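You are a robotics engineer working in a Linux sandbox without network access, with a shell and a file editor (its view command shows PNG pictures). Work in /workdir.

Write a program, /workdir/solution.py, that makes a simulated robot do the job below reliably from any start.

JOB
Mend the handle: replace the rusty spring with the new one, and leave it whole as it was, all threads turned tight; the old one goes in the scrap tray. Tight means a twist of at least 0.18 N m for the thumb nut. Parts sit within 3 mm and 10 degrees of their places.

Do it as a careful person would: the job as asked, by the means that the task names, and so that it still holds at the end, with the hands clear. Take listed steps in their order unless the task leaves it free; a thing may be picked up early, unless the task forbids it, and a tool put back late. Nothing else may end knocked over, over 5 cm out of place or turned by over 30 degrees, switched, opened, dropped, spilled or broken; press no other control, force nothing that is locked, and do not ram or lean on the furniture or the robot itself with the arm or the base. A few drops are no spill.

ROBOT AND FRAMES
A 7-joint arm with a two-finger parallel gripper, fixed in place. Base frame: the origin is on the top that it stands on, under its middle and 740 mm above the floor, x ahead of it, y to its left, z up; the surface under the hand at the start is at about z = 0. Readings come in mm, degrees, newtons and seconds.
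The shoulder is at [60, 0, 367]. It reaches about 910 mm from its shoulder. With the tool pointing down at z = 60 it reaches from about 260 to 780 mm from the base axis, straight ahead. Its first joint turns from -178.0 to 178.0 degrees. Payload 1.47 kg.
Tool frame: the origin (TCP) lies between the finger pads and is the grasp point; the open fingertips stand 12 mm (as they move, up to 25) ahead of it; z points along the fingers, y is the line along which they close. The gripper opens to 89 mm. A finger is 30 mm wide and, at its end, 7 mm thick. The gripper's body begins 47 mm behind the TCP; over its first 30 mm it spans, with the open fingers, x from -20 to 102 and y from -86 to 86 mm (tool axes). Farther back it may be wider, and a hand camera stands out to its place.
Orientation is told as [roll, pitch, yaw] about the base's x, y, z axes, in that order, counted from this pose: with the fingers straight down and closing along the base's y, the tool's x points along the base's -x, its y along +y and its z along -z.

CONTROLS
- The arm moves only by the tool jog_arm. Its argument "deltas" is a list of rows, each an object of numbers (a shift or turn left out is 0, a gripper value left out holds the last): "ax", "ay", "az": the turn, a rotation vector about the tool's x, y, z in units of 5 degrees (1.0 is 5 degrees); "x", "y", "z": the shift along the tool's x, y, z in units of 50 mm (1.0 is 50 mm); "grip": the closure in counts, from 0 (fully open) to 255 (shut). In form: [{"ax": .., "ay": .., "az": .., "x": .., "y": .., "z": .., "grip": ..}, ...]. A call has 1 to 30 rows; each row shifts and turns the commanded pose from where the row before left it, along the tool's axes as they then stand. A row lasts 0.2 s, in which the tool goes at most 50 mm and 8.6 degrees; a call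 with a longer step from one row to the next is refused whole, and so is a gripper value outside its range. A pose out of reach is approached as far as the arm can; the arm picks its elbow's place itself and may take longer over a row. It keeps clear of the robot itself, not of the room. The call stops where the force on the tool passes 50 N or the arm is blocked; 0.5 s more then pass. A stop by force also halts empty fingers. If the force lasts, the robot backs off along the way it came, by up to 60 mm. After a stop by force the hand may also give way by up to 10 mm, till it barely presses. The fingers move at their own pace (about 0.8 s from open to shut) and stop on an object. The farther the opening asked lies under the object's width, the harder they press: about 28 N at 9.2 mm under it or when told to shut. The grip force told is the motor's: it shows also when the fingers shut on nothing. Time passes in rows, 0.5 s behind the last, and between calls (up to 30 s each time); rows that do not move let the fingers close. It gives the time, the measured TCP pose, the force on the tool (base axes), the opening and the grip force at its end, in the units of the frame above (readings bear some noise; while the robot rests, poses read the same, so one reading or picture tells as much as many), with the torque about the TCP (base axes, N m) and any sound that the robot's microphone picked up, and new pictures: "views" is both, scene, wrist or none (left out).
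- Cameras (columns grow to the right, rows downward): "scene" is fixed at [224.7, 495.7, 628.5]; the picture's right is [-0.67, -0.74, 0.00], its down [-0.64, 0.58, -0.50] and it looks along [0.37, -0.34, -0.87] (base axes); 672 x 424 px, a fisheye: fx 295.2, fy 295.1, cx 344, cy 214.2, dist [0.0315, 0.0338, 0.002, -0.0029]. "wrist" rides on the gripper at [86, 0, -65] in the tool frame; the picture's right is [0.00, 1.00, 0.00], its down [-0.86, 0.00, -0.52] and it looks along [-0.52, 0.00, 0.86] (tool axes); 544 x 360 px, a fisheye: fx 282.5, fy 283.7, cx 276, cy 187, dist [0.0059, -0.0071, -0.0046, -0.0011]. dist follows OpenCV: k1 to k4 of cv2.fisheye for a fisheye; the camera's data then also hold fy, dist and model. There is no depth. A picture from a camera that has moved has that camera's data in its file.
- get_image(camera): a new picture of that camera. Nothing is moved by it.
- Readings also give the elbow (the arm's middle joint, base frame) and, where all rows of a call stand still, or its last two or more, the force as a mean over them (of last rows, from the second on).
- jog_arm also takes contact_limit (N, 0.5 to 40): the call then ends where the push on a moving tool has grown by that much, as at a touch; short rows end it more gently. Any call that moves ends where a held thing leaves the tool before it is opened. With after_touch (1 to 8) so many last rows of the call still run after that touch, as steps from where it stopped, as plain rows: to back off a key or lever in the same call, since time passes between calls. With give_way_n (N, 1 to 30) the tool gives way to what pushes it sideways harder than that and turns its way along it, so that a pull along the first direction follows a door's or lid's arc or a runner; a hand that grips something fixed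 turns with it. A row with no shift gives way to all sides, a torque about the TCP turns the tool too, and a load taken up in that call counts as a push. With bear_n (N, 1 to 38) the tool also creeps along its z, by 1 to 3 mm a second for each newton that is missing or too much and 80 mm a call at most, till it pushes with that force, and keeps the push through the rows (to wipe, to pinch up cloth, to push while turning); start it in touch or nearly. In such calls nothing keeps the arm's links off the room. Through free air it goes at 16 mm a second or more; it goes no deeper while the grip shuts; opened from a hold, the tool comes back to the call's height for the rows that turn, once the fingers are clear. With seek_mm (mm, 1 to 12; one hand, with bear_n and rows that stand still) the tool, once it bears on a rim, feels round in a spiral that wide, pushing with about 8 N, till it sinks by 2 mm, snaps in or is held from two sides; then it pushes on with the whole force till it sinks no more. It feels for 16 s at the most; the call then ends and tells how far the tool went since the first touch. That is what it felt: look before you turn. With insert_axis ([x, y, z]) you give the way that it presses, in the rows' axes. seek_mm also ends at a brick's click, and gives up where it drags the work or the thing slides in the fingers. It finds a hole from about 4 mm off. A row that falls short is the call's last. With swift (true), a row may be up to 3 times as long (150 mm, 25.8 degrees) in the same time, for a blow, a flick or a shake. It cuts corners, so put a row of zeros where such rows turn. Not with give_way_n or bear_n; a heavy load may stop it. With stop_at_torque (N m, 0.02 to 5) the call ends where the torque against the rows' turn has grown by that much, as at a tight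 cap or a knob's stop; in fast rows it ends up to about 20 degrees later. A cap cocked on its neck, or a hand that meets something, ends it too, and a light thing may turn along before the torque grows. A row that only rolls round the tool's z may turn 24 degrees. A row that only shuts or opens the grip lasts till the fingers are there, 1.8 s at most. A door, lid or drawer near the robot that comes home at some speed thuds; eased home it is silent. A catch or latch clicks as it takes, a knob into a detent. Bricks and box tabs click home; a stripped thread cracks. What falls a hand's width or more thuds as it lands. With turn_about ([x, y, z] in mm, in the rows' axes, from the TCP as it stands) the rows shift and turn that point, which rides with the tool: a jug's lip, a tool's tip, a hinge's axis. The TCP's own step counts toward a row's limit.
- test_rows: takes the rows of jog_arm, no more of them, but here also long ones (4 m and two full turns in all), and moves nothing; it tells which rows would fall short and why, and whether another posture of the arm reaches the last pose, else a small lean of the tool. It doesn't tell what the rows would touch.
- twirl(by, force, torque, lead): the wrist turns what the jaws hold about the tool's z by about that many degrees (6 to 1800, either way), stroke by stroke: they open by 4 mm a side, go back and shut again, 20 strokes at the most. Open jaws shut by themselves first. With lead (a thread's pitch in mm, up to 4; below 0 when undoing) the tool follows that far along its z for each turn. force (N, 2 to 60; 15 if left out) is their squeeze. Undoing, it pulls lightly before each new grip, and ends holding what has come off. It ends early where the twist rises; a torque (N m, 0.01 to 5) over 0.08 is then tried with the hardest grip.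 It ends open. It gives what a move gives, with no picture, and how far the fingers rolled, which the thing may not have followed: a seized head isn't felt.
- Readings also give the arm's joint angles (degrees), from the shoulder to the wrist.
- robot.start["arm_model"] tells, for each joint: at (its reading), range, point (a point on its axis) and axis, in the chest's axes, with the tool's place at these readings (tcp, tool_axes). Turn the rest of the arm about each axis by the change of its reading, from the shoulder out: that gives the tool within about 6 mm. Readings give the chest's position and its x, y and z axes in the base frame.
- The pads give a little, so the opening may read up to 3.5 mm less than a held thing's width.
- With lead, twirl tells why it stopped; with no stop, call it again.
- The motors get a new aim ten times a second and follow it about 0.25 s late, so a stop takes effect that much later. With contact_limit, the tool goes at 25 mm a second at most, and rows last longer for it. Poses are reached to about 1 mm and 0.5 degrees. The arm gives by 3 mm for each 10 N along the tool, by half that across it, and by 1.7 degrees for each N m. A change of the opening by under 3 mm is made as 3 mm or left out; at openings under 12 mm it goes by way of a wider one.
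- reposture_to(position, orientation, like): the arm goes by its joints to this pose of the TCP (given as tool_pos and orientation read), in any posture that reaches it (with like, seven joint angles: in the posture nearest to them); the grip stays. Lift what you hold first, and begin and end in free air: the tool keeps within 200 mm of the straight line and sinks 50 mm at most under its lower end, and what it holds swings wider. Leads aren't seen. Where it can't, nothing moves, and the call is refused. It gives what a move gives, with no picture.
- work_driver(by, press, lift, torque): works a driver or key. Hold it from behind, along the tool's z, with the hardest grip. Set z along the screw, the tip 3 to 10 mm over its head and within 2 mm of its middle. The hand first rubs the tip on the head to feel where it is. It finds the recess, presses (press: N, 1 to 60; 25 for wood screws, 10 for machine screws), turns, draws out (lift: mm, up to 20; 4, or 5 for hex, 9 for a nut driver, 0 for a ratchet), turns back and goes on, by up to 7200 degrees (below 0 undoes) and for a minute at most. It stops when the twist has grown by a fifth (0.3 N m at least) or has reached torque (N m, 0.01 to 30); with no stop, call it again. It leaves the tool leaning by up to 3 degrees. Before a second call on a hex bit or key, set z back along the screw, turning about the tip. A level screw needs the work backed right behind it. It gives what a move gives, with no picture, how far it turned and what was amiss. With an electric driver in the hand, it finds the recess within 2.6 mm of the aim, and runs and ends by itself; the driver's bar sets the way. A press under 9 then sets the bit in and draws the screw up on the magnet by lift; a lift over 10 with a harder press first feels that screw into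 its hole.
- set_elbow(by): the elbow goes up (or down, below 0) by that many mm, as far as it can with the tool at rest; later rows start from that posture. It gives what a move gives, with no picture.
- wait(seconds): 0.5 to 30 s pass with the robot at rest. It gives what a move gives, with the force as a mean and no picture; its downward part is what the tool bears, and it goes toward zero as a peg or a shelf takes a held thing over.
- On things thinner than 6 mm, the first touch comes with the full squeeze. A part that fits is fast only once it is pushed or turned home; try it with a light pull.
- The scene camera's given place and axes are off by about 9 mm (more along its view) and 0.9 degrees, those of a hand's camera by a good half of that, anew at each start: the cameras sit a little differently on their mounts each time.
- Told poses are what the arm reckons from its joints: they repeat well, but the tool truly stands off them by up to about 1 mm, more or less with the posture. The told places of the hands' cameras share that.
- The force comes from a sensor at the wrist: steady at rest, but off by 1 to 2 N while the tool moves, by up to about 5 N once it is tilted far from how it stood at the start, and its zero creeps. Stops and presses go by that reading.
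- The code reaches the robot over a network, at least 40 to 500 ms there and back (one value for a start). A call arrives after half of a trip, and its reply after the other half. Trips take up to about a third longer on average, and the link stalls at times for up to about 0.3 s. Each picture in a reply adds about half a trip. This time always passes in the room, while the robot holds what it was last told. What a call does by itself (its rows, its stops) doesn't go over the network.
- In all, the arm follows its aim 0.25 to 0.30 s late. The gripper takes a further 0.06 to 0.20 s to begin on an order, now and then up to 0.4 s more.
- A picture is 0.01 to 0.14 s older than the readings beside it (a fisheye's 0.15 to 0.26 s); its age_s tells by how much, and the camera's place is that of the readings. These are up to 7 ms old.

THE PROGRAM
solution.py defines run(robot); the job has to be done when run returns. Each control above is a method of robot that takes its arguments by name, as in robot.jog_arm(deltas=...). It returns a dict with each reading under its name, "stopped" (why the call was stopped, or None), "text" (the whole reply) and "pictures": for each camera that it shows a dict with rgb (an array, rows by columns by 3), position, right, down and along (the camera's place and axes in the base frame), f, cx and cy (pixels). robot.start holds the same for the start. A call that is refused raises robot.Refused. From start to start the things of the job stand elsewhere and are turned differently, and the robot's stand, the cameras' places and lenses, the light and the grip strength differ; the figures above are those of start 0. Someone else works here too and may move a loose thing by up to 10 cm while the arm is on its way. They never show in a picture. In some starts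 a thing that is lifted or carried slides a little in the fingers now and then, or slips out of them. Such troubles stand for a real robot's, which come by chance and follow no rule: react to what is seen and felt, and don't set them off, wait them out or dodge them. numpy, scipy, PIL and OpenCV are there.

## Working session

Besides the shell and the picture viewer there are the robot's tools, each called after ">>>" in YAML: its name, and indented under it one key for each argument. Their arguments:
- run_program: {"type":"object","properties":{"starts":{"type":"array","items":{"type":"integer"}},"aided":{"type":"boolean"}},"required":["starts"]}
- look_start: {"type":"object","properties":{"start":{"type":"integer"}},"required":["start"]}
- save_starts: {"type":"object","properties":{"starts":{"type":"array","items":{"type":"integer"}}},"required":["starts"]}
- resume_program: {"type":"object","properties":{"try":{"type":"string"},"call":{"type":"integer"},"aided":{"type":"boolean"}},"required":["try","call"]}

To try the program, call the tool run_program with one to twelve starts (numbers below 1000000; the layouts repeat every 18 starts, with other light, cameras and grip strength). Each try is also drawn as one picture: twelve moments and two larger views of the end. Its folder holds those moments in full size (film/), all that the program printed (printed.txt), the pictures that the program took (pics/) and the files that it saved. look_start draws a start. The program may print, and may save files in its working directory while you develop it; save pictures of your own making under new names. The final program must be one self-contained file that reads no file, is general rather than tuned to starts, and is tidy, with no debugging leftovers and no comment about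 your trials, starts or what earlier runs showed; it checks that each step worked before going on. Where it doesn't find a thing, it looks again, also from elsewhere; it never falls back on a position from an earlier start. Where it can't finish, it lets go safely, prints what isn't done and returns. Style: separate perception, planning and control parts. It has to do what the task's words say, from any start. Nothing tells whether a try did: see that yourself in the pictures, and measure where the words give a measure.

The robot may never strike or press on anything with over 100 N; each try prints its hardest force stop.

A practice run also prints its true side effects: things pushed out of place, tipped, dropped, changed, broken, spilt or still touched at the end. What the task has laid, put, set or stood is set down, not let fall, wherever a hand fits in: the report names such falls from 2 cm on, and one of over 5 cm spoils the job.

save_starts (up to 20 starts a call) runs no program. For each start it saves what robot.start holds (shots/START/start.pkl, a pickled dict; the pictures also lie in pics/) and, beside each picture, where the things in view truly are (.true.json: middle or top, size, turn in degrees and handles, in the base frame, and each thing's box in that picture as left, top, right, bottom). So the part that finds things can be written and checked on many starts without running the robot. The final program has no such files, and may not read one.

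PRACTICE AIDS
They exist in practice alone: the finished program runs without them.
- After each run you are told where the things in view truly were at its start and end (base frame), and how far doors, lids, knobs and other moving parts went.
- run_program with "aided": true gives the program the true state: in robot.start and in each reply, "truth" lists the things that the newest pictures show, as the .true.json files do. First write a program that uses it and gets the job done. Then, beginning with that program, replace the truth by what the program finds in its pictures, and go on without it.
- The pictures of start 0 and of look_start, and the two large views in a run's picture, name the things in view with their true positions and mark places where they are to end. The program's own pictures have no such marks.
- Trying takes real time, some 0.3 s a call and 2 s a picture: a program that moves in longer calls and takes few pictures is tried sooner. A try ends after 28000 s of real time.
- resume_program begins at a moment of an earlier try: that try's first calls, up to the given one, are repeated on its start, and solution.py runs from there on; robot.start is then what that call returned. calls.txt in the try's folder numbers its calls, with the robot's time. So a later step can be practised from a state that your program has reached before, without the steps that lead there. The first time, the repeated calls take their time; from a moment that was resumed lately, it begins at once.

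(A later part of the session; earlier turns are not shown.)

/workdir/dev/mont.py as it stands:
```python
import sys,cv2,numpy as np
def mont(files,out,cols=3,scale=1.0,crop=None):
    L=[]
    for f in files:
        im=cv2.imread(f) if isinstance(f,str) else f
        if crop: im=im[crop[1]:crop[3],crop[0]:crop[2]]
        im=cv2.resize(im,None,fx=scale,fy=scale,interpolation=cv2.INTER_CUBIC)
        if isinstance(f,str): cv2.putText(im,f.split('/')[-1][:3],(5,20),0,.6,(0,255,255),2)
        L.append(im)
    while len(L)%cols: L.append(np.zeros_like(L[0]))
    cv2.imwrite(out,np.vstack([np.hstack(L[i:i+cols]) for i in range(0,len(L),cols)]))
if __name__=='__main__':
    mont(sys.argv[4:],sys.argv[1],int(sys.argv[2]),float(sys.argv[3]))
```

```bash
cd /workdir; cat src/e_job.py
```

```text
# ============================================================================================= job

TIGHT = 0.3
FOUND = 0.5


class Mender:
    """Takes the handle apart, swaps the springs and builds it up again."""

    def __init__(self, robot):
        self.arm = Arm(robot)
        self.mount = np.zeros(6)
        self.site = None
        self.item, self.held = None, None
        self.bad_spots = []

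    # ------------------------------------------------------------------ looking and getting about

    def look(self):
        return View(self.arm.picture(), self.mount)

    def travel(self, goal):
        if self.site is None:
            self.arm.move(goal)
            return
        shape = hand_shape(self.arm.gap)
        if self.item:
            load = self.held(self.item.part.rim[::4] - UP * self.item.part.height / 2)
            shape = np.vstack([shape, np.c_[load, np.zeros(len(load))]])
        for waypoint in route(self.site, self.arm.aim, goal, shape):
            if np.linalg.norm(waypoint.pos - self.arm.aim.pos) > 2 or waypoint is goal or abs(wrap(waypoint.yaw - self.arm.aim.yaw)) > 2:
                self.arm.move(waypoint, 25 if self.item else 35)

    def looks_from(self, poses):
        views = []
        for pose in poses:
            self.travel(pose)
            views.append(self.look())
        return views

    def sightings_of_handle(self):
        yield spot_handle(View(self.arm.reply, self.mount)) if self.arm.reply.get('pictures') else None
        for pose in search_poses(self.arm.hand):
            self.arm.move(self.arm.aim.at_height(max(340, self.arm.aim.pos[2])))
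            yield spot_handle(self.looks_from([pose])[0])

    def survey(self):
        """Find the handle, calibrate the camera on the table around it, and map that table."""
        self.arm.grip(89) if self.arm.gap < 85 else None
        for rough in filter(None, self.sightings_of_handle()):
            self.arm.move(self.arm.aim.at_height(max(330, self.arm.aim.pos[2])))
            poses = list(survey_poses(rough))
            self.arm.move(poses[0].at_height(330))
            views = self.looks_from(poses)
            self.mount, agreeing = calibrate_mount(views, rough.pos)
            handle = measure_handle(views, next(filter(None, map(spot_handle, views)), rough))
            if handle is not None and agreeing > 60:
                self.site = Site(handle, map_table(views, handle))
                for item in (self.site.tray, self.site.new_spring):
                    item.pose = next(iter(self.candidates(item, views)), Sighting(None, 0)).pose
                return
        raise Trouble('the handle was not found')

    def candidates(self, item, views):
        """Where the views may show an item, the likeliest first."""
        site, part = self.site, item.part

        def allowed(points):
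            free = site.before_leaflet(points) > 0
            for other in site.others(item):
                if other.part.colour == part.colour and other is not site.tray:
                    free &= np.linalg.norm(points - other.pose.pos, axis=-1) > 20
            return free

        supports = site.supports()[:1 if item is site.tray else None]
        spread = (6, 6, 0, 0, 0, 7) if item is site.tray else (3, 3, 2.5, 0, 0, 0 if part.round else 7)
        fits = [fit_pose(part, views, guess, spread, site.blockers(), 7)
                for guess in part_guesses(part, views, supports, site.blockers(), allowed)]
        return sorted((fit for fit in fits if fit.score > 0.3), key=lambda fit: -fit.score)

    def inspect(self, item, guess):
        """Look at a spot from three sides, and note the item's pose if it is there."""
        views = self.looks_from(close_poses(self.site, guess.pos))
        fit = fit_any_pose(item.part, views, guess, self.site.blockers())
        if fit.score < FOUND:
            return False
        pose = fit.pose if fit.pose.rot[2, 2] > 0 else fit.pose @ Frame(rot=turned(0, 0, 180))
        item.pose = pose.levelled() if pose.tilt < (11 if item.part.round else 5) else pose
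        if item.pose.tilt < 1 and item.pose.pos[2] < item.part.height / 2 + 2.5:
            item.pose = item.pose.at_height(item.part.height / 2)
        return True

    def search(self, item):
        """Look all round the handle for an item whose place isn't known."""
        site, item.pose = self.site, None
        self.arm.grip(89)
        for shift in (0, -170, 170):
            views = self.looks_from(survey_poses(site.handle @ Frame([shift, -abs(shift) / 3, 0])))
            site.tray.pose = next(iter(self.candidates(site.tray, views)), site.tray).pose
            if item is site.tray and item.pose is not None:
                return
            for candidate in self.candidates(item, views)[:3]:
                if self.inspect(item, candidate.pose):
                    return
        raise Trouble(f'the {item.part.name} was not found')

    # ------------------------------------------------------------------------- taking and putting

    def clasp(self, item):
        """Shut the fingers on an item and note how it lies in them."""
        self.arm.grip(0)
        if not -5 < self.arm.gap - item.part.width < 3:
            item.pose = None
            raise Trouble(f'the fingers missed the {item.part.name}')
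        self.hold(item)

    def hold(self, item):
        held = self.arm.hand.inverse() @ item.pose
        self.item, self.held, item.pose = item, held, None

    def release(self, spare=12):
        item, self.item = self.item, None
        item.pose = self.arm.hand @ self.held
        self.arm.grip(item.part.width + spare)
        self.arm.rise(HOVER)

    def check_hold(self):
        """See how the part lies in the fingers now; it may have slid."""
        part, view = self.item.part, self.look()
        if self.arm.gap < part.width - 7:
            raise Dropped(f'the {part.name} is no longer in the fingers')
        fit = fit_pose(part, [view], view.hand @ self.held, (2.5, 2.5, 0.7, 0, 0, 0 if part.round else 3))
        if fit.score > FOUND:
            self.held = view.hand.inverse() @ fit.pose

    def pick_up(self, item):
        """Take a loose item from wherever it lies."""
        arm, part = self.arm, item.part
        for _ in range(4):
            if item.pose is None:
                self.search(item)
            grasp = plan_grasp(self.site, item)
            if grasp is None:
                item.pose = None
                raise Trouble(f'there is no room to grip the {part.name}')
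            arm.grip(grasp.gap)
            self.travel(backed_off(grasp.hand))
            fit = fit_pose(part, [self.look()], item.pose, (3, 3, 0, 0, 0, 0 if part.round else 4), self.site.blockers())
            if fit.score > FOUND:
                break
            item.pose = None
        else:
            raise Trouble(f'the {part.name} was not seen from close by')
        hand = fit.pose @ item.pose.inverse() @ grasp.hand if not part.round else grasp.hand.shifted(fit.pose.pos - item.pose.pos)
        item.pose = fit.pose
        arm.settle(backed_off(hand, HOVER - 10))
        if part.round:
            short = arm.feel_down(hand)
        else:
            longer = finger_length(part.width) - finger_length(grasp.gap)
            short = arm.feel_down(backed_off(hand, -longer - 3), early=5) - 3
            arm.move(backed_off(hand, max(short, -3) + 0.3), step=2)
        if short > 3:
            item.pose = None
            raise Trouble(f'the fingers met something beside the {part.name}')
        shift = way_out(self.site, item)
        self.clasp(item)
        if shift.any():
            arm.move(arm.aim.shifted(shift + 3 * UP), step=4, touch=8)
        arm.rise(HOVER)

    def take_from_seat(self, item):
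        """Lift the bridge plate, the tongue or a spring off the handle."""
        arm, part = self.arm, item.part
        hand = seated_hand(self.site, part, item.seat, usual_grip(part).inverse())
        arm.grip(part.width + 11)
        self.travel(hand.at_height(TRAVEL_HEIGHTS[0]))
        arm.settle(hand.at_height(TRAVEL_HEIGHTS[0] - 8))
        if part is BRIDGE:
            short = arm.feel_down(backed_off(hand, -6), early=5) - 3
            arm.move(backed_off(hand, max(short, -3) - 2), step=2)
        else:
            short = arm.feel_down(backed_off(hand, -1 if part is TONGUE else 0))
        if short > 3:
            item.pose = None
            raise Trouble(f'the fingers met something above the {part.name}')
        self.clasp(item)
        if arm.move(arm.aim.at_height(TRAVEL_HEIGHTS[0]), step=5, touch=15):
            self.release()
            item.pose = None
            raise Trouble(f'the {part.name} stuck on its way up')

    def set_down(self, hand):
        """Lower the held part until it stands, and let go. False if something is in the way."""
        self.travel(backed_off(hand))
        if self.arm.feel_down(backed_off(hand, -4), early=8) > (11 if hand.tilt < 5 else 18):
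            self.arm.rise(HOVER)
            return False
        if self.arm.gap < self.item.part.width - 7:
            raise Dropped(f'the {self.item.part.name} is no longer in the fingers')
        self.release()
        return True

    def park(self):
        """Stand the held part on a free spot of the table."""
        item, part = self.item, self.item.part
        for _ in range(4):
            hand = plan_set_down(self.site, part, self.held, free_spots(self.site, part, self.bad_spots), 0)
            if hand is None:
                break
            if self.set_down(hand):
                item.pose = item.pose.levelled().at_height(part.height / 2)
                return
            self.bad_spots.append(hand.pos)
        raise Trouble(f'no free spot was found for the {part.name}')

    def fetch(self, item):
        """Take an item in the usual grip, by way of a free spot if it lies badly for that."""
        for _ in range(3):
            self.pick_up(item)
            hand = seated_hand(self.site, item.part, item.seat, self.held)
            if self.held.tilt < 6 and abs(self.held.pos[0]) < 5 and self.held.pos[2] > -usual_grip(item.part).pos[2] - 4.5 and strain(hand) < 5:
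                return
            self.park()
        raise Trouble(f'the {item.part.name} could not be taken squarely')

    def lower_into(self, seat):
        """Thread the held part over the spindle or the studs until it lies at seat."""
        arm, part = self.arm, self.item.part
        pin_top = max(b.frame.pos[2] + b.half[2] for b in self.site.fixture
                      if (part.hull(seat.local(b.frame.pos)) < 0))
        stroke = pin_top - (seat.pos[2] - part.height / 2)
        self.travel(seated_hand(self.site, part, seat, self.held).at_height(TRAVEL_HEIGHTS[0]))
        for width, twist in ((4, 0), (6, 1), (6, -1), (9, 0)):
            self.check_hold()
            hand = seated_hand(self.site, part, seat, self.held) @ Frame(rot=turned(twist))
            arm.settle(backed_off(hand, stroke + 8))
            short = arm.feel_down(backed_off(hand, -3), early=stroke + 4) - 3
            for _ in range(2):
                if short > 2.5:
                    arm.seek(width)
                    short = arm.feel_down(arm.hand.at_height(hand.pos[2] - 3), early=stroke + 4) - 3
            if -2.9 < short <= 2.5:
                return
            arm.move(arm.aim.at_height(TRAVEL_HEIGHTS[0]), step=5, touch=15)
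        raise Trouble(f'the {part.name} did not go into its place')

    # ------------------------------------------------------------------------------------ threads

    def over_nut(self, nut):
        arm = self.arm
        hand = seated_hand(self.site, NUT, nut.pose, usual_grip(NUT).inverse())
        arm.grip(NUT.width + 16)
        self.travel(hand.at_height(TRAVEL_HEIGHTS[0]))
        arm.settle(hand.at_height(TRAVEL_HEIGHTS[0] - 4))
        if arm.feel_down(hand) > 3:
            raise Trouble('the fingers met something beside the thumb nut')

    def centre_on(self, seat):
        self.arm.move(Frame([*seat.pos[:2], self.arm.hand.pos[2]], turned(self.arm.hand.yaw)))

    def unscrew(self, nut):
        self.over_nut(nut)
        for _ in range(5):
            rolled, stopped = self.arm.twirl(by=-1800, lead=-THREAD_PITCH, force=25)
            nut.pose = nut.seat.at_height(self.arm.hand.pos[2] - usual_grip(NUT).pos[2])
            if 'come off' in stopped:
                self.hold(nut)
                self.arm.move(self.arm.aim.at_height(TRAVEL_HEIGHTS[0]), step=5)
                return
            self.centre_on(nut.seat)
        nut.pose = None
        raise Trouble('the thumb nut did not come off')

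    def screw_down(self, nut):
        """Turn the nut that the hand has just set on its stud until it is tight."""
        self.item, total = None, 0.0
        for _ in range(6):
            rolled, stopped = self.arm.twirl(by=1800, lead=THREAD_PITCH, force=15, torque=TIGHT)
            total += rolled
            if 'torque asked' in stopped:
                break
            self.centre_on(nut.seat)
        self.arm.move(self.arm.aim.at_height(TRAVEL_HEIGHTS[0]), step=8)
        if 'torque asked' not in stopped or total < 0.7 * 360 * THREAD_LENGTH / THREAD_PITCH:
            raise Trouble('the thumb nut did not run down its thread')
        nut.pose = nut.seat

    # -------------------------------------------------------------------------------------- steps

    def on_stud(self, nut):
        return nut.pose is not None and apart(nut.pose.pos, nut.seat.pos) < 4 and nut.pose.pos[2] > 95 and nut.pose.tilt < 12

    def take(self, item):
        """Get an item into the hand from the handle, or from wherever it has fallen."""
        if item.part is NUT and self.on_stud(item):
            self.unscrew(item)
        elif item.at(item.seat):
            self.take_from_seat(item)
        else:
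            self.pick_up(item)

    def take_off(self, item):
        if item.pose is None:
            self.search(item)
        if item.pose.pos[2] > item.part.height / 2 + 1 or item.pose.tilt > 1:
            self.take(item)
            self.park()

    def scrap(self, item):
        site = self.site
        for thing in (site.tray, item):
            if thing.pose is None:
                self.search(thing)
        if site.in_tray(item.pose):
            return
        self.take(item)
        for _ in range(3):
            hand = plan_set_down(site, item.part, self.held, [(site.tray.pose.pos, 0)], TRAY_FLOOR, site.tray)
            if hand is None:
                break
            self.travel(hand.at_height(TRAVEL_HEIGHTS[0]))
            seen = next(iter(self.candidates(site.tray, [self.look()])), None)
            if seen is None:
                break
            moved, site.tray.pose = apart(seen.pose.pos, site.tray.pose.pos), seen.pose
            if moved < 8 and self.set_down(hand):
                return
        site.tray.pose = None
        raise Trouble('the scrap tray was not where it had been seen')

    def fit_spring(self, spring):
        site, arm = self.site, self.arm
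        if spring.pose is None or not self.inspect(spring, spring.pose):
            self.search(spring)
        if not spring.at(spring.seat, 8):
            self.fetch(spring)
            self.lower_into(spring.seat)
            self.release()
        hand = seated_hand(site, spring.part, spring.seat, usual_grip(spring.part).inverse())
        for _ in range(4):
            views = self.looks_from(Frame(hand.pos, turned(hand.yaw + turn)).at_height(TRAVEL_HEIGHTS[0] - 5) for turn in (-45, 45, 0))
            fit = fit_pose(spring.part, views, spring.seat, (2.5, 2.5, 1.5, 0, 0, 0), site.fixture)
            spring.pose = fit.pose
            if fit.score < 0.35 or not spring.at(spring.seat, 8):
                break
            error = (fit.pose.pos - spring.seat.pos) * [1, 1, 0]
            if np.linalg.norm(error) < 1.3:
                return
            along = hand.rot[:, 0] * (error @ hand.rot[:, 0])
            arm.settle(hand.shifted(along).at_height(115))
            arm.feel_down(hand.shifted(along))
            self.clasp(spring)
            arm.settle(hand.shifted(0.5 * UP))
            self.release()
        spring.pose = None
        raise Trouble('the new spring does not stand in the middle of its seat')

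    def fit_plate(self, item):
        if item.pose is None:
            self.search(item)
        if not item.at(item.seat):
            self.fetch(item)
            self.lower_into(item.seat)
            self.release(10)
        item.pose = item.seat

    def fit_nut(self, nut):
        if nut.pose is None:
            self.search(nut)
        if self.on_stud(nut):
            self.unscrew(nut)
            self.park()
        self.fetch(nut)
        self.lower_into(nut.seat.shifted(THREAD_LENGTH * UP))
        self.screw_down(nut)

    def recover(self, trouble):
        """After a failed step: have the hand empty and above the work."""
        arm = self.arm
        if self.item and (isinstance(trouble, Dropped) or arm.gap < self.item.part.width - 7):
            self.item = None
        if not self.item and arm.reply['grasp_force'] > 1:
            arm.grip(min(89, max(arm.gap + 10, 34)))
        if arm.hand.pos[2] < TRAVEL_HEIGHTS[0] - 1:
            arm.move(arm.aim.at_height(TRAVEL_HEIGHTS[0]), step=5, touch=20)
        if self.item:
            self.park()

    def attempt(self, step, item, tries=5):
        trouble = None
        for _ in range(tries):
            try:
                if trouble:
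                    self.recover(trouble)
                step(item)
                return
            except Trouble as new:
                print(f'{item.part.name}: {new}')
                trouble = new
        raise trouble

    def steps(self):
        site = self.site
        return ([(f'take off the {item.part.name}', self.take_off, item) for item in (*site.nuts, site.bridge, site.tongue)]
                + [('put the rusty spring in the scrap tray', self.scrap, site.old_spring),
                   ('fit the new spring', self.fit_spring, site.new_spring)]
                + [(f'refit the {item.part.name}', self.fit_plate, item) for item in (site.tongue, site.bridge)]
                + [('screw the thumb nut tight', self.fit_nut, nut) for nut in site.nuts])

    def withdraw(self):
        self.arm.move(self.arm.aim.at_height(max(TRAVEL_HEIGHTS[2], self.arm.aim.pos[2])))


def run(robot):
    mender, left = Mender(robot), ['find the handle', 'mend it']
    try:
        mender.survey()
        steps = mender.steps()
        left = [name for name, _, _ in steps]
        for name, step, item in steps:
            mender.attempt(step, item)
            left.remove(name)
        mender.withdraw()
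        print('The handle is mended.')
    except (Trouble, robot.Refused) as trouble:
        print(f'Stopped because {trouble}. Not done: {"; ".join(left)}.')
        try:
            mender.recover(trouble)
            mender.withdraw()
        except (Trouble, robot.Refused) as further:
            print(f'The hand could not be cleared: {further}.')
```

```bash
cd /workdir; cat dev/ev.py; cat dev/rec.py; cat dev/build.py; ls runs/013_start23 runs/013_start20; python3 dev/ev.py 013_start23 | tail -50 | cut -c1-220
```

```text
import sys,re
f=sys.argv[1]; lo=int(sys.argv[2]) if len(sys.argv)>2 else 0; hi=int(sys.argv[3]) if len(sys.argv)>3 else 10**6; full=len(sys.argv)>4
n=0
for l in open(f'/workdir/runs/{f}/trace.txt'):
    l=l.rstrip().replace(', ',',').replace('fit_pose ','').replace("'",'').replace('stopped in row','@').replace('the force on the tool changed','touch').replace('contact_limit','cl')
    m=re.match(r'(\d+) ',l)
    if m: n=int(m.group(1))
    if not lo<=n<=hi: continue
    if not full:
        if m and not re.search('twirl|seek|clasp|recover|out of reach|left the|sound|heard|passed|block',l): continue
        s=re.search(r' s(-?\d\.\d\d) ',l)
        if s and ' n7 ' in l and float(s.group(1))<.4: continue
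    l=re.sub(r' F \[.*?\]','',l) if not full else l; l=re.sub(r'\{by.*?\}','',l); l=re.sub(r'^(\d+) \S*?(\w+/\w+/\w+) ',r'\1 \2 ',l); l=re.sub(r' \d+\.\ds$','',l)
    print(l[:215])


# ---- development recorder (not part of the final program)
import pickle as _pk, traceback as _tb, time as _tm, sys as _sys
_LOG=[]; _F=None
def _w(*a):
    global _F
    if _F is None: _F=open('trace.txt','w')
    print(*a,file=_F,flush=True)
class _Rec:
    def __init__(s,r): s.r=r; s.start=r.start; s.Refused=r.Refused; s.n=0; s.keep('start',{},r.start)
    def keep(s,name,k,r):
        c={x:y for x,y in r.items() if x!='pictures'}; c['pictures']={}
        for cam,p in (r.get('pictures') or {}).items():
            if cam=='wrist': c['pictures'][cam]={**p,'rgb':cv2.imencode('.png',p['rgb'])[1]}
        _LOG.append((name,k,c))
        f=_sys._getframe(2); st=[]
        while f: 
            if f.f_code.co_name not in('_call','f','<module>','run','_run0','attempt','looks_from','picture') and f.f_globals is globals(): st.append(f.f_code.co_name)
            f=f.f_back
        ex=[l for l in r.get('text','').split('\n') if l.startswith(('stopped','fingers rolled','sound','out of')) or 'heard' in l or 'reach' in l]
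        kk={a:b for a,b in k.items() if a!='deltas'}
        _w(len(_LOG)-1,'/'.join(st[::-1]),'t%.0f'%r['time_s'],r['tool_pos'],r['orientation'],'F',r['contact_force'],'g',r['finger_gap'],'j',[round(x) for x in r['joint angles']],kk or '',' | '.join(ex)[:200])
    def __getattr__(s,name):
        def f(**k):
            try: r=getattr(s.r,name)(**k)
            except s.Refused as e: _w('REFUSED',name,e); raise
            s.keep(name,k,r); return r
        return f
def _spy(name,fmt):
    g=globals()[name]
    def f(*a,**k):
        t=_tm.time(); r=g(*a,**k); m=fmt(a,r)
        if m: _w('   #',name,m,'%.1fs'%(_tm.time()-t))
        return r
    globals()[name]=f
def _p(F): return None if F is None else (np.round(F.pos,1).tolist(),np.round(F.angles,1).tolist())
_spy('fit_pose',lambda a,r: None if len(a)>5 and a[5]==5 else f'{a[0].name} n{len(a[1])} {_p(r.pose)} d{np.round(r.pose.pos-a[2].pos,1).tolist()} s{r.score:.2f}')
_spy('calibrate_mount',lambda a,r: f'{np.round(r[0],2).tolist()} {r[1]}')
_spy('measure_handle',lambda a,r: str(_p(r)))
_spy('spot_handle',lambda a,r: str(_p(r)))
_spy('plan_grasp',lambda a,r: str(r and (_p(r.hand),r.gap)))
_spy('plan_set_down',lambda a,r: str(_p(r)))
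_run0=run
def run(robot):
    try: _run0(_Rec(robot))
    except Exception: _w(_tb.format_exc()); print(_tb.format_exc()[-700:])
    finally: _pk.dump(_LOG,open('log.pkl','wb'))
import sys,glob,os
d=os.path.dirname(os.path.abspath(__file__))+'/..'
s=''.join(open(f).read() for f in sorted(glob.glob(d+'/src/*.py')))
open(d+'/dev/sol.py','w').write(s)
if len(sys.argv)>1:
    open(d+'/solution.py','w').write(s+(''.join(open(d+'/dev/'+f).read() for f in sys.argv[1:] if f!='final')))
runs/013_start20:
calls.txt
film
film.png
log.pkl
pics
printed.txt
solution.py
trace.txt

runs/013_start23:
calls.txt
film
film.png
log.pkl
pics
printed.txt
solution.py
trace.txt
46 take/unscrew/twirl t462 [324.9,-5.1,132.6] [-0.4,-0.1,15.4] g 26.9 j [42,-19,-53,169,-36,27,-172]  fingers rolled: -540.0 | stopped: it has come off its thread and is still held
   # plan_set_down ([468.7,55.8,27.6],[-135.1,-0.1,0.0])
62 take_from_seat/clasp/grip t494 [300.2,-29.6,114.0] [0.0,0.5,-135.4] g 25.9 j [34,-17,-54,173,-39,21,-26]
   # plan_set_down ([385.9,309.8,24.0],[-135.4,0.0,0.0])
74 take_from_seat/clasp/grip t524 [307.4,-37.6,106.5] [-0.1,0.3,-135.0] g 55.9 j [39,-12,-58,172,-35,18,-31]
   # plan_set_down ([251.4,217.2,21.5],[-135.0,0.0,0.0])
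89 take_from_seat/clasp/grip t556 [298.8,-30.0,97.4] [0.1,0.0,-135.1] g 24.0 j [40,-9,-58,173,-34,14,-29]
   # plan_set_down ([420.3,140.8,32.4],[-135.1,0.0,0.0])
   # scrap tray n1 ([420.9,139.5,12.0],[-132.5,0.0,0.0]) d[-1.9,-0.1,0.0] s0.86
   # scrap tray n1 ([394.8,111.3,12.0],[-132.6,0.0,0.0]) d[-0.3,-0.7,0.0] s0.49
   # scrap tray n1 ([318.4,64.1,12.0],[-132.6,0.0,0.0]) d[-0.3,-9.9,0.0] s0.27
   # scrap tray n1 ([320.5,62.2,12.0],[-132.8,0.0,0.0]) d[-0.3,-9.7,0.0] s0.29
   # scrap tray n1 ([322.5,60.3,12.0],[-132.6,0.0,0.0]) d[-0.4,-9.4,0.0] s0.30
   # scrap tray n1 ([322.6,60.2,12.0],[-132.7,0.0,0.0]) d[-2.4,-7.4,0.0] s0.30
   # new spring n3 ([295.6,85.2,8.3],[-134.9,0.2,-3.6]) d[-0.0,0.1,0.1] s0.77
   # plan_grasp (([299.1,88.7,31.1],[-134.9,-12.0,0.0]),40)
   # new spring n1 ([297.1,84.7,8.0],[-134.9,0.0,0.0]) d[1.5,-0.5,0.0] s0.73
112 pick_up/clasp/grip t603 [300.2,88.4,31.3] [0.1,-12.1,-134.9] g 22.1 j [151,-27,-141,155,-61,28,24]
   # plan_set_down ([288.7,157.9,31.3],[-135.1,-12.1,0.0])
   # plan_grasp (([285.4,154.5,28.2],[-150.3,0.0,0.0]),40)
   # new spring n1 ([283.8,154.4,8.0],[-135.3,0.0,0.0]) d[-1.6,-0.1,0.0] s0.79
127 pick_up/clasp/grip t630 [283.6,154.2,28.0] [0.2,-0.2,-150.1] g 23.5 j [152,-32,-137,155,-90,22,70]
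   # new spring n1 ([299.8,-29.0,129.9],[-120.6,0.4,-0.3]) d[-0.1,0.8,0.4] s0.62
   # new spring n3 ([299.7,-29.7,75.9],[-135.1,0.0,0.0]) d[0.3,-0.1,-1.1] s0.63
   # plan_grasp (([250.7,217.7,21.7],[-135.2,0.0,0.0]),72)
   # latch tongue n1 ([241.5,225.1,2.0],[-136.6,0.0,0.0]) d[-2.2,0.3,0.0] s0.07
   # scrap tray n7 ([420.9,140.8,12.0],[-132.2,0.0,0.0]) d[10.9,14.0,0.0] s0.79
   # scrap tray n7 ([419.1,153.5,12.0],[-41.2,0.0,0.0]) d[-14.3,-0.8,0.0] s0.43
   # latch tongue n7 ([291.0,248.4,2.1],[-134.7,0.0,0.0]) d[-0.4,-0.4,0.1] s0.77
   # latch tongue n3 ([291.5,248.1,2.5],[-134.4,-1.4,0.4]) d[0.5,-0.3,0.4] s0.92
   # plan_grasp None
   # scrap tray n7 ([421.0,140.6,12.0],[-132.3,0.0,0.0]) d[11.0,13.7,0.0] s0.79
   # latch tongue n7 ([291.1,248.6,1.7],[-134.4,0.0,0.0]) d[-0.4,-0.1,-0.3] s0.78
   # latch tongue n3 ([291.4,248.0,2.2],[-134.2,-2.6,0.5]) d[0.4,-0.6,0.5] s0.91
   # plan_grasp None
   # scrap tray n7 ([420.8,140.9,12.0],[-132.2,0.0,0.0]) d[10.8,14.1,0.0] s0.80
   # scrap tray n7 ([419.1,153.7,12.0],[-41.3,0.0,0.0]) d[-14.3,-0.6,0.0] s0.43
   # latch tongue n7 ([291.0,248.7,1.7],[-134.5,0.0,0.0]) d[-0.4,0.0,-0.3] s0.78
   # latch tongue n3 ([291.5,247.9,2.7],[-134.1,-1.8,0.0]) d[0.5,-0.8,1.0] s0.92
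   # plan_grasp None
   # scrap tray n7 ([420.9,140.7,12.0],[-132.2,0.0,0.0]) d[10.9,13.9,0.0] s0.79
   # scrap tray n7 ([419.2,153.4,12.0],[-41.3,0.0,0.0]) d[-14.2,-0.9,0.0] s0.43
   # latch tongue n7 ([291.0,248.6,1.9],[-134.5,0.0,0.0]) d[-0.5,-0.1,-0.1] s0.78
   # latch tongue n3 ([291.5,247.9,2.7],[-134.3,-0.9,-0.2]) d[0.5,-0.7,0.8] s0.92
   # plan_grasp None
   # scrap tray n7 ([420.9,140.6,12.0],[-132.3,0.0,0.0]) d[10.9,13.8,0.0] s0.79
   # scrap tray n7 ([431.4,152.3,12.0],[-131.7,0.0,0.0]) d[-2.0,-2.0,0.0] s0.47
   # latch tongue n7 ([291.1,248.5,2.0],[-134.5,0.0,0.0]) d[-0.4,-0.2,-0.0] s0.77
   # latch tongue n3 ([291.3,248.1,2.4],[-134.1,-1.4,0.6]) d[0.2,-0.4,0.4] s0.91
   # plan_grasp None
```

```bash
cd /workdir; cat runs/013_start23/printed.txt | cut -c1-400 | head -60; ls runs/013_start23/pics | wc -l; ls runs/013_start23/film; cat dev/dv.py
```

```text
latch tongue: there is no room to grip the latch tongue
latch tongue: there is no room to grip the latch tongue
latch tongue: there is no room to grip the latch tongue
latch tongue: there is no room to grip the latch tongue
latch tongue: there is no room to grip the latch tongue
Stopped because there is no room to grip the latch tongue. Not done: refit the latch tongue; refit the bridge plate; screw the thumb nut tight; screw the thumb nut tight.
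140
00_0s.png
01_18s.png
02_33s.png
03_117s.png
04_241s.png
05_340s.png
06_462s.png
07_544s.png
08_607s.png
09_715s.png
10_796s.png
11_922s.png
from sol import *
import pickle,time,os
from mont import mont
np.set_printoptions(precision=1,suppress=True,linewidth=200)
def draw(im,v,part,pose,sc=1,col=(0,255,255)):
    for z,c in ((1,col),(-1,(255,0,255))):
        for p in v.project(pose(part.rim+z*UP*part.height/2)): cv2.circle(im,tuple((((p+.5)*sc-.5)*8).astype(int).tolist()),6,c,-1,cv2.LINE_AA,3)
def crop(rep,v,part,pose,size=260,txt=''):
    c=v.project(pose.pos); r=max(22,int(1.5*(part.radius+4)*v.focal[0]/np.linalg.norm(v.camera.pos-pose.pos))); sc=size/2/r
    im=cv2.resize(rep['pictures']['wrist']['rgb'][:,:,::-1],None,fx=sc,fy=sc,interpolation=cv2.INTER_CUBIC); draw(im,v,part,pose,sc)
    im=cv2.getRectSubPix(im,(size,size),tuple(map(float,(c+.5)*sc))); cv2.putText(im,txt,(2,14),0,.45,(0,255,0),1); return im
def ld(s):
    L=pickle.load(open(f'../runs/011_start{s}/log.pkl','rb')); T={t['name']:t for l in L for t in l['truth']}; t=T['bridge plate']
    f=f'/tmp/m{s}.npy'
    if not os.path.exists(f): np.save(f,calibrate_mount([View(l,np.zeros(6)) for l in L[:8]],t['centre'])[0])
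    return L,[View(l,np.load(f)) for l in L],Frame([*t['centre'][:2],0],turned(t['yaw'])),T
```

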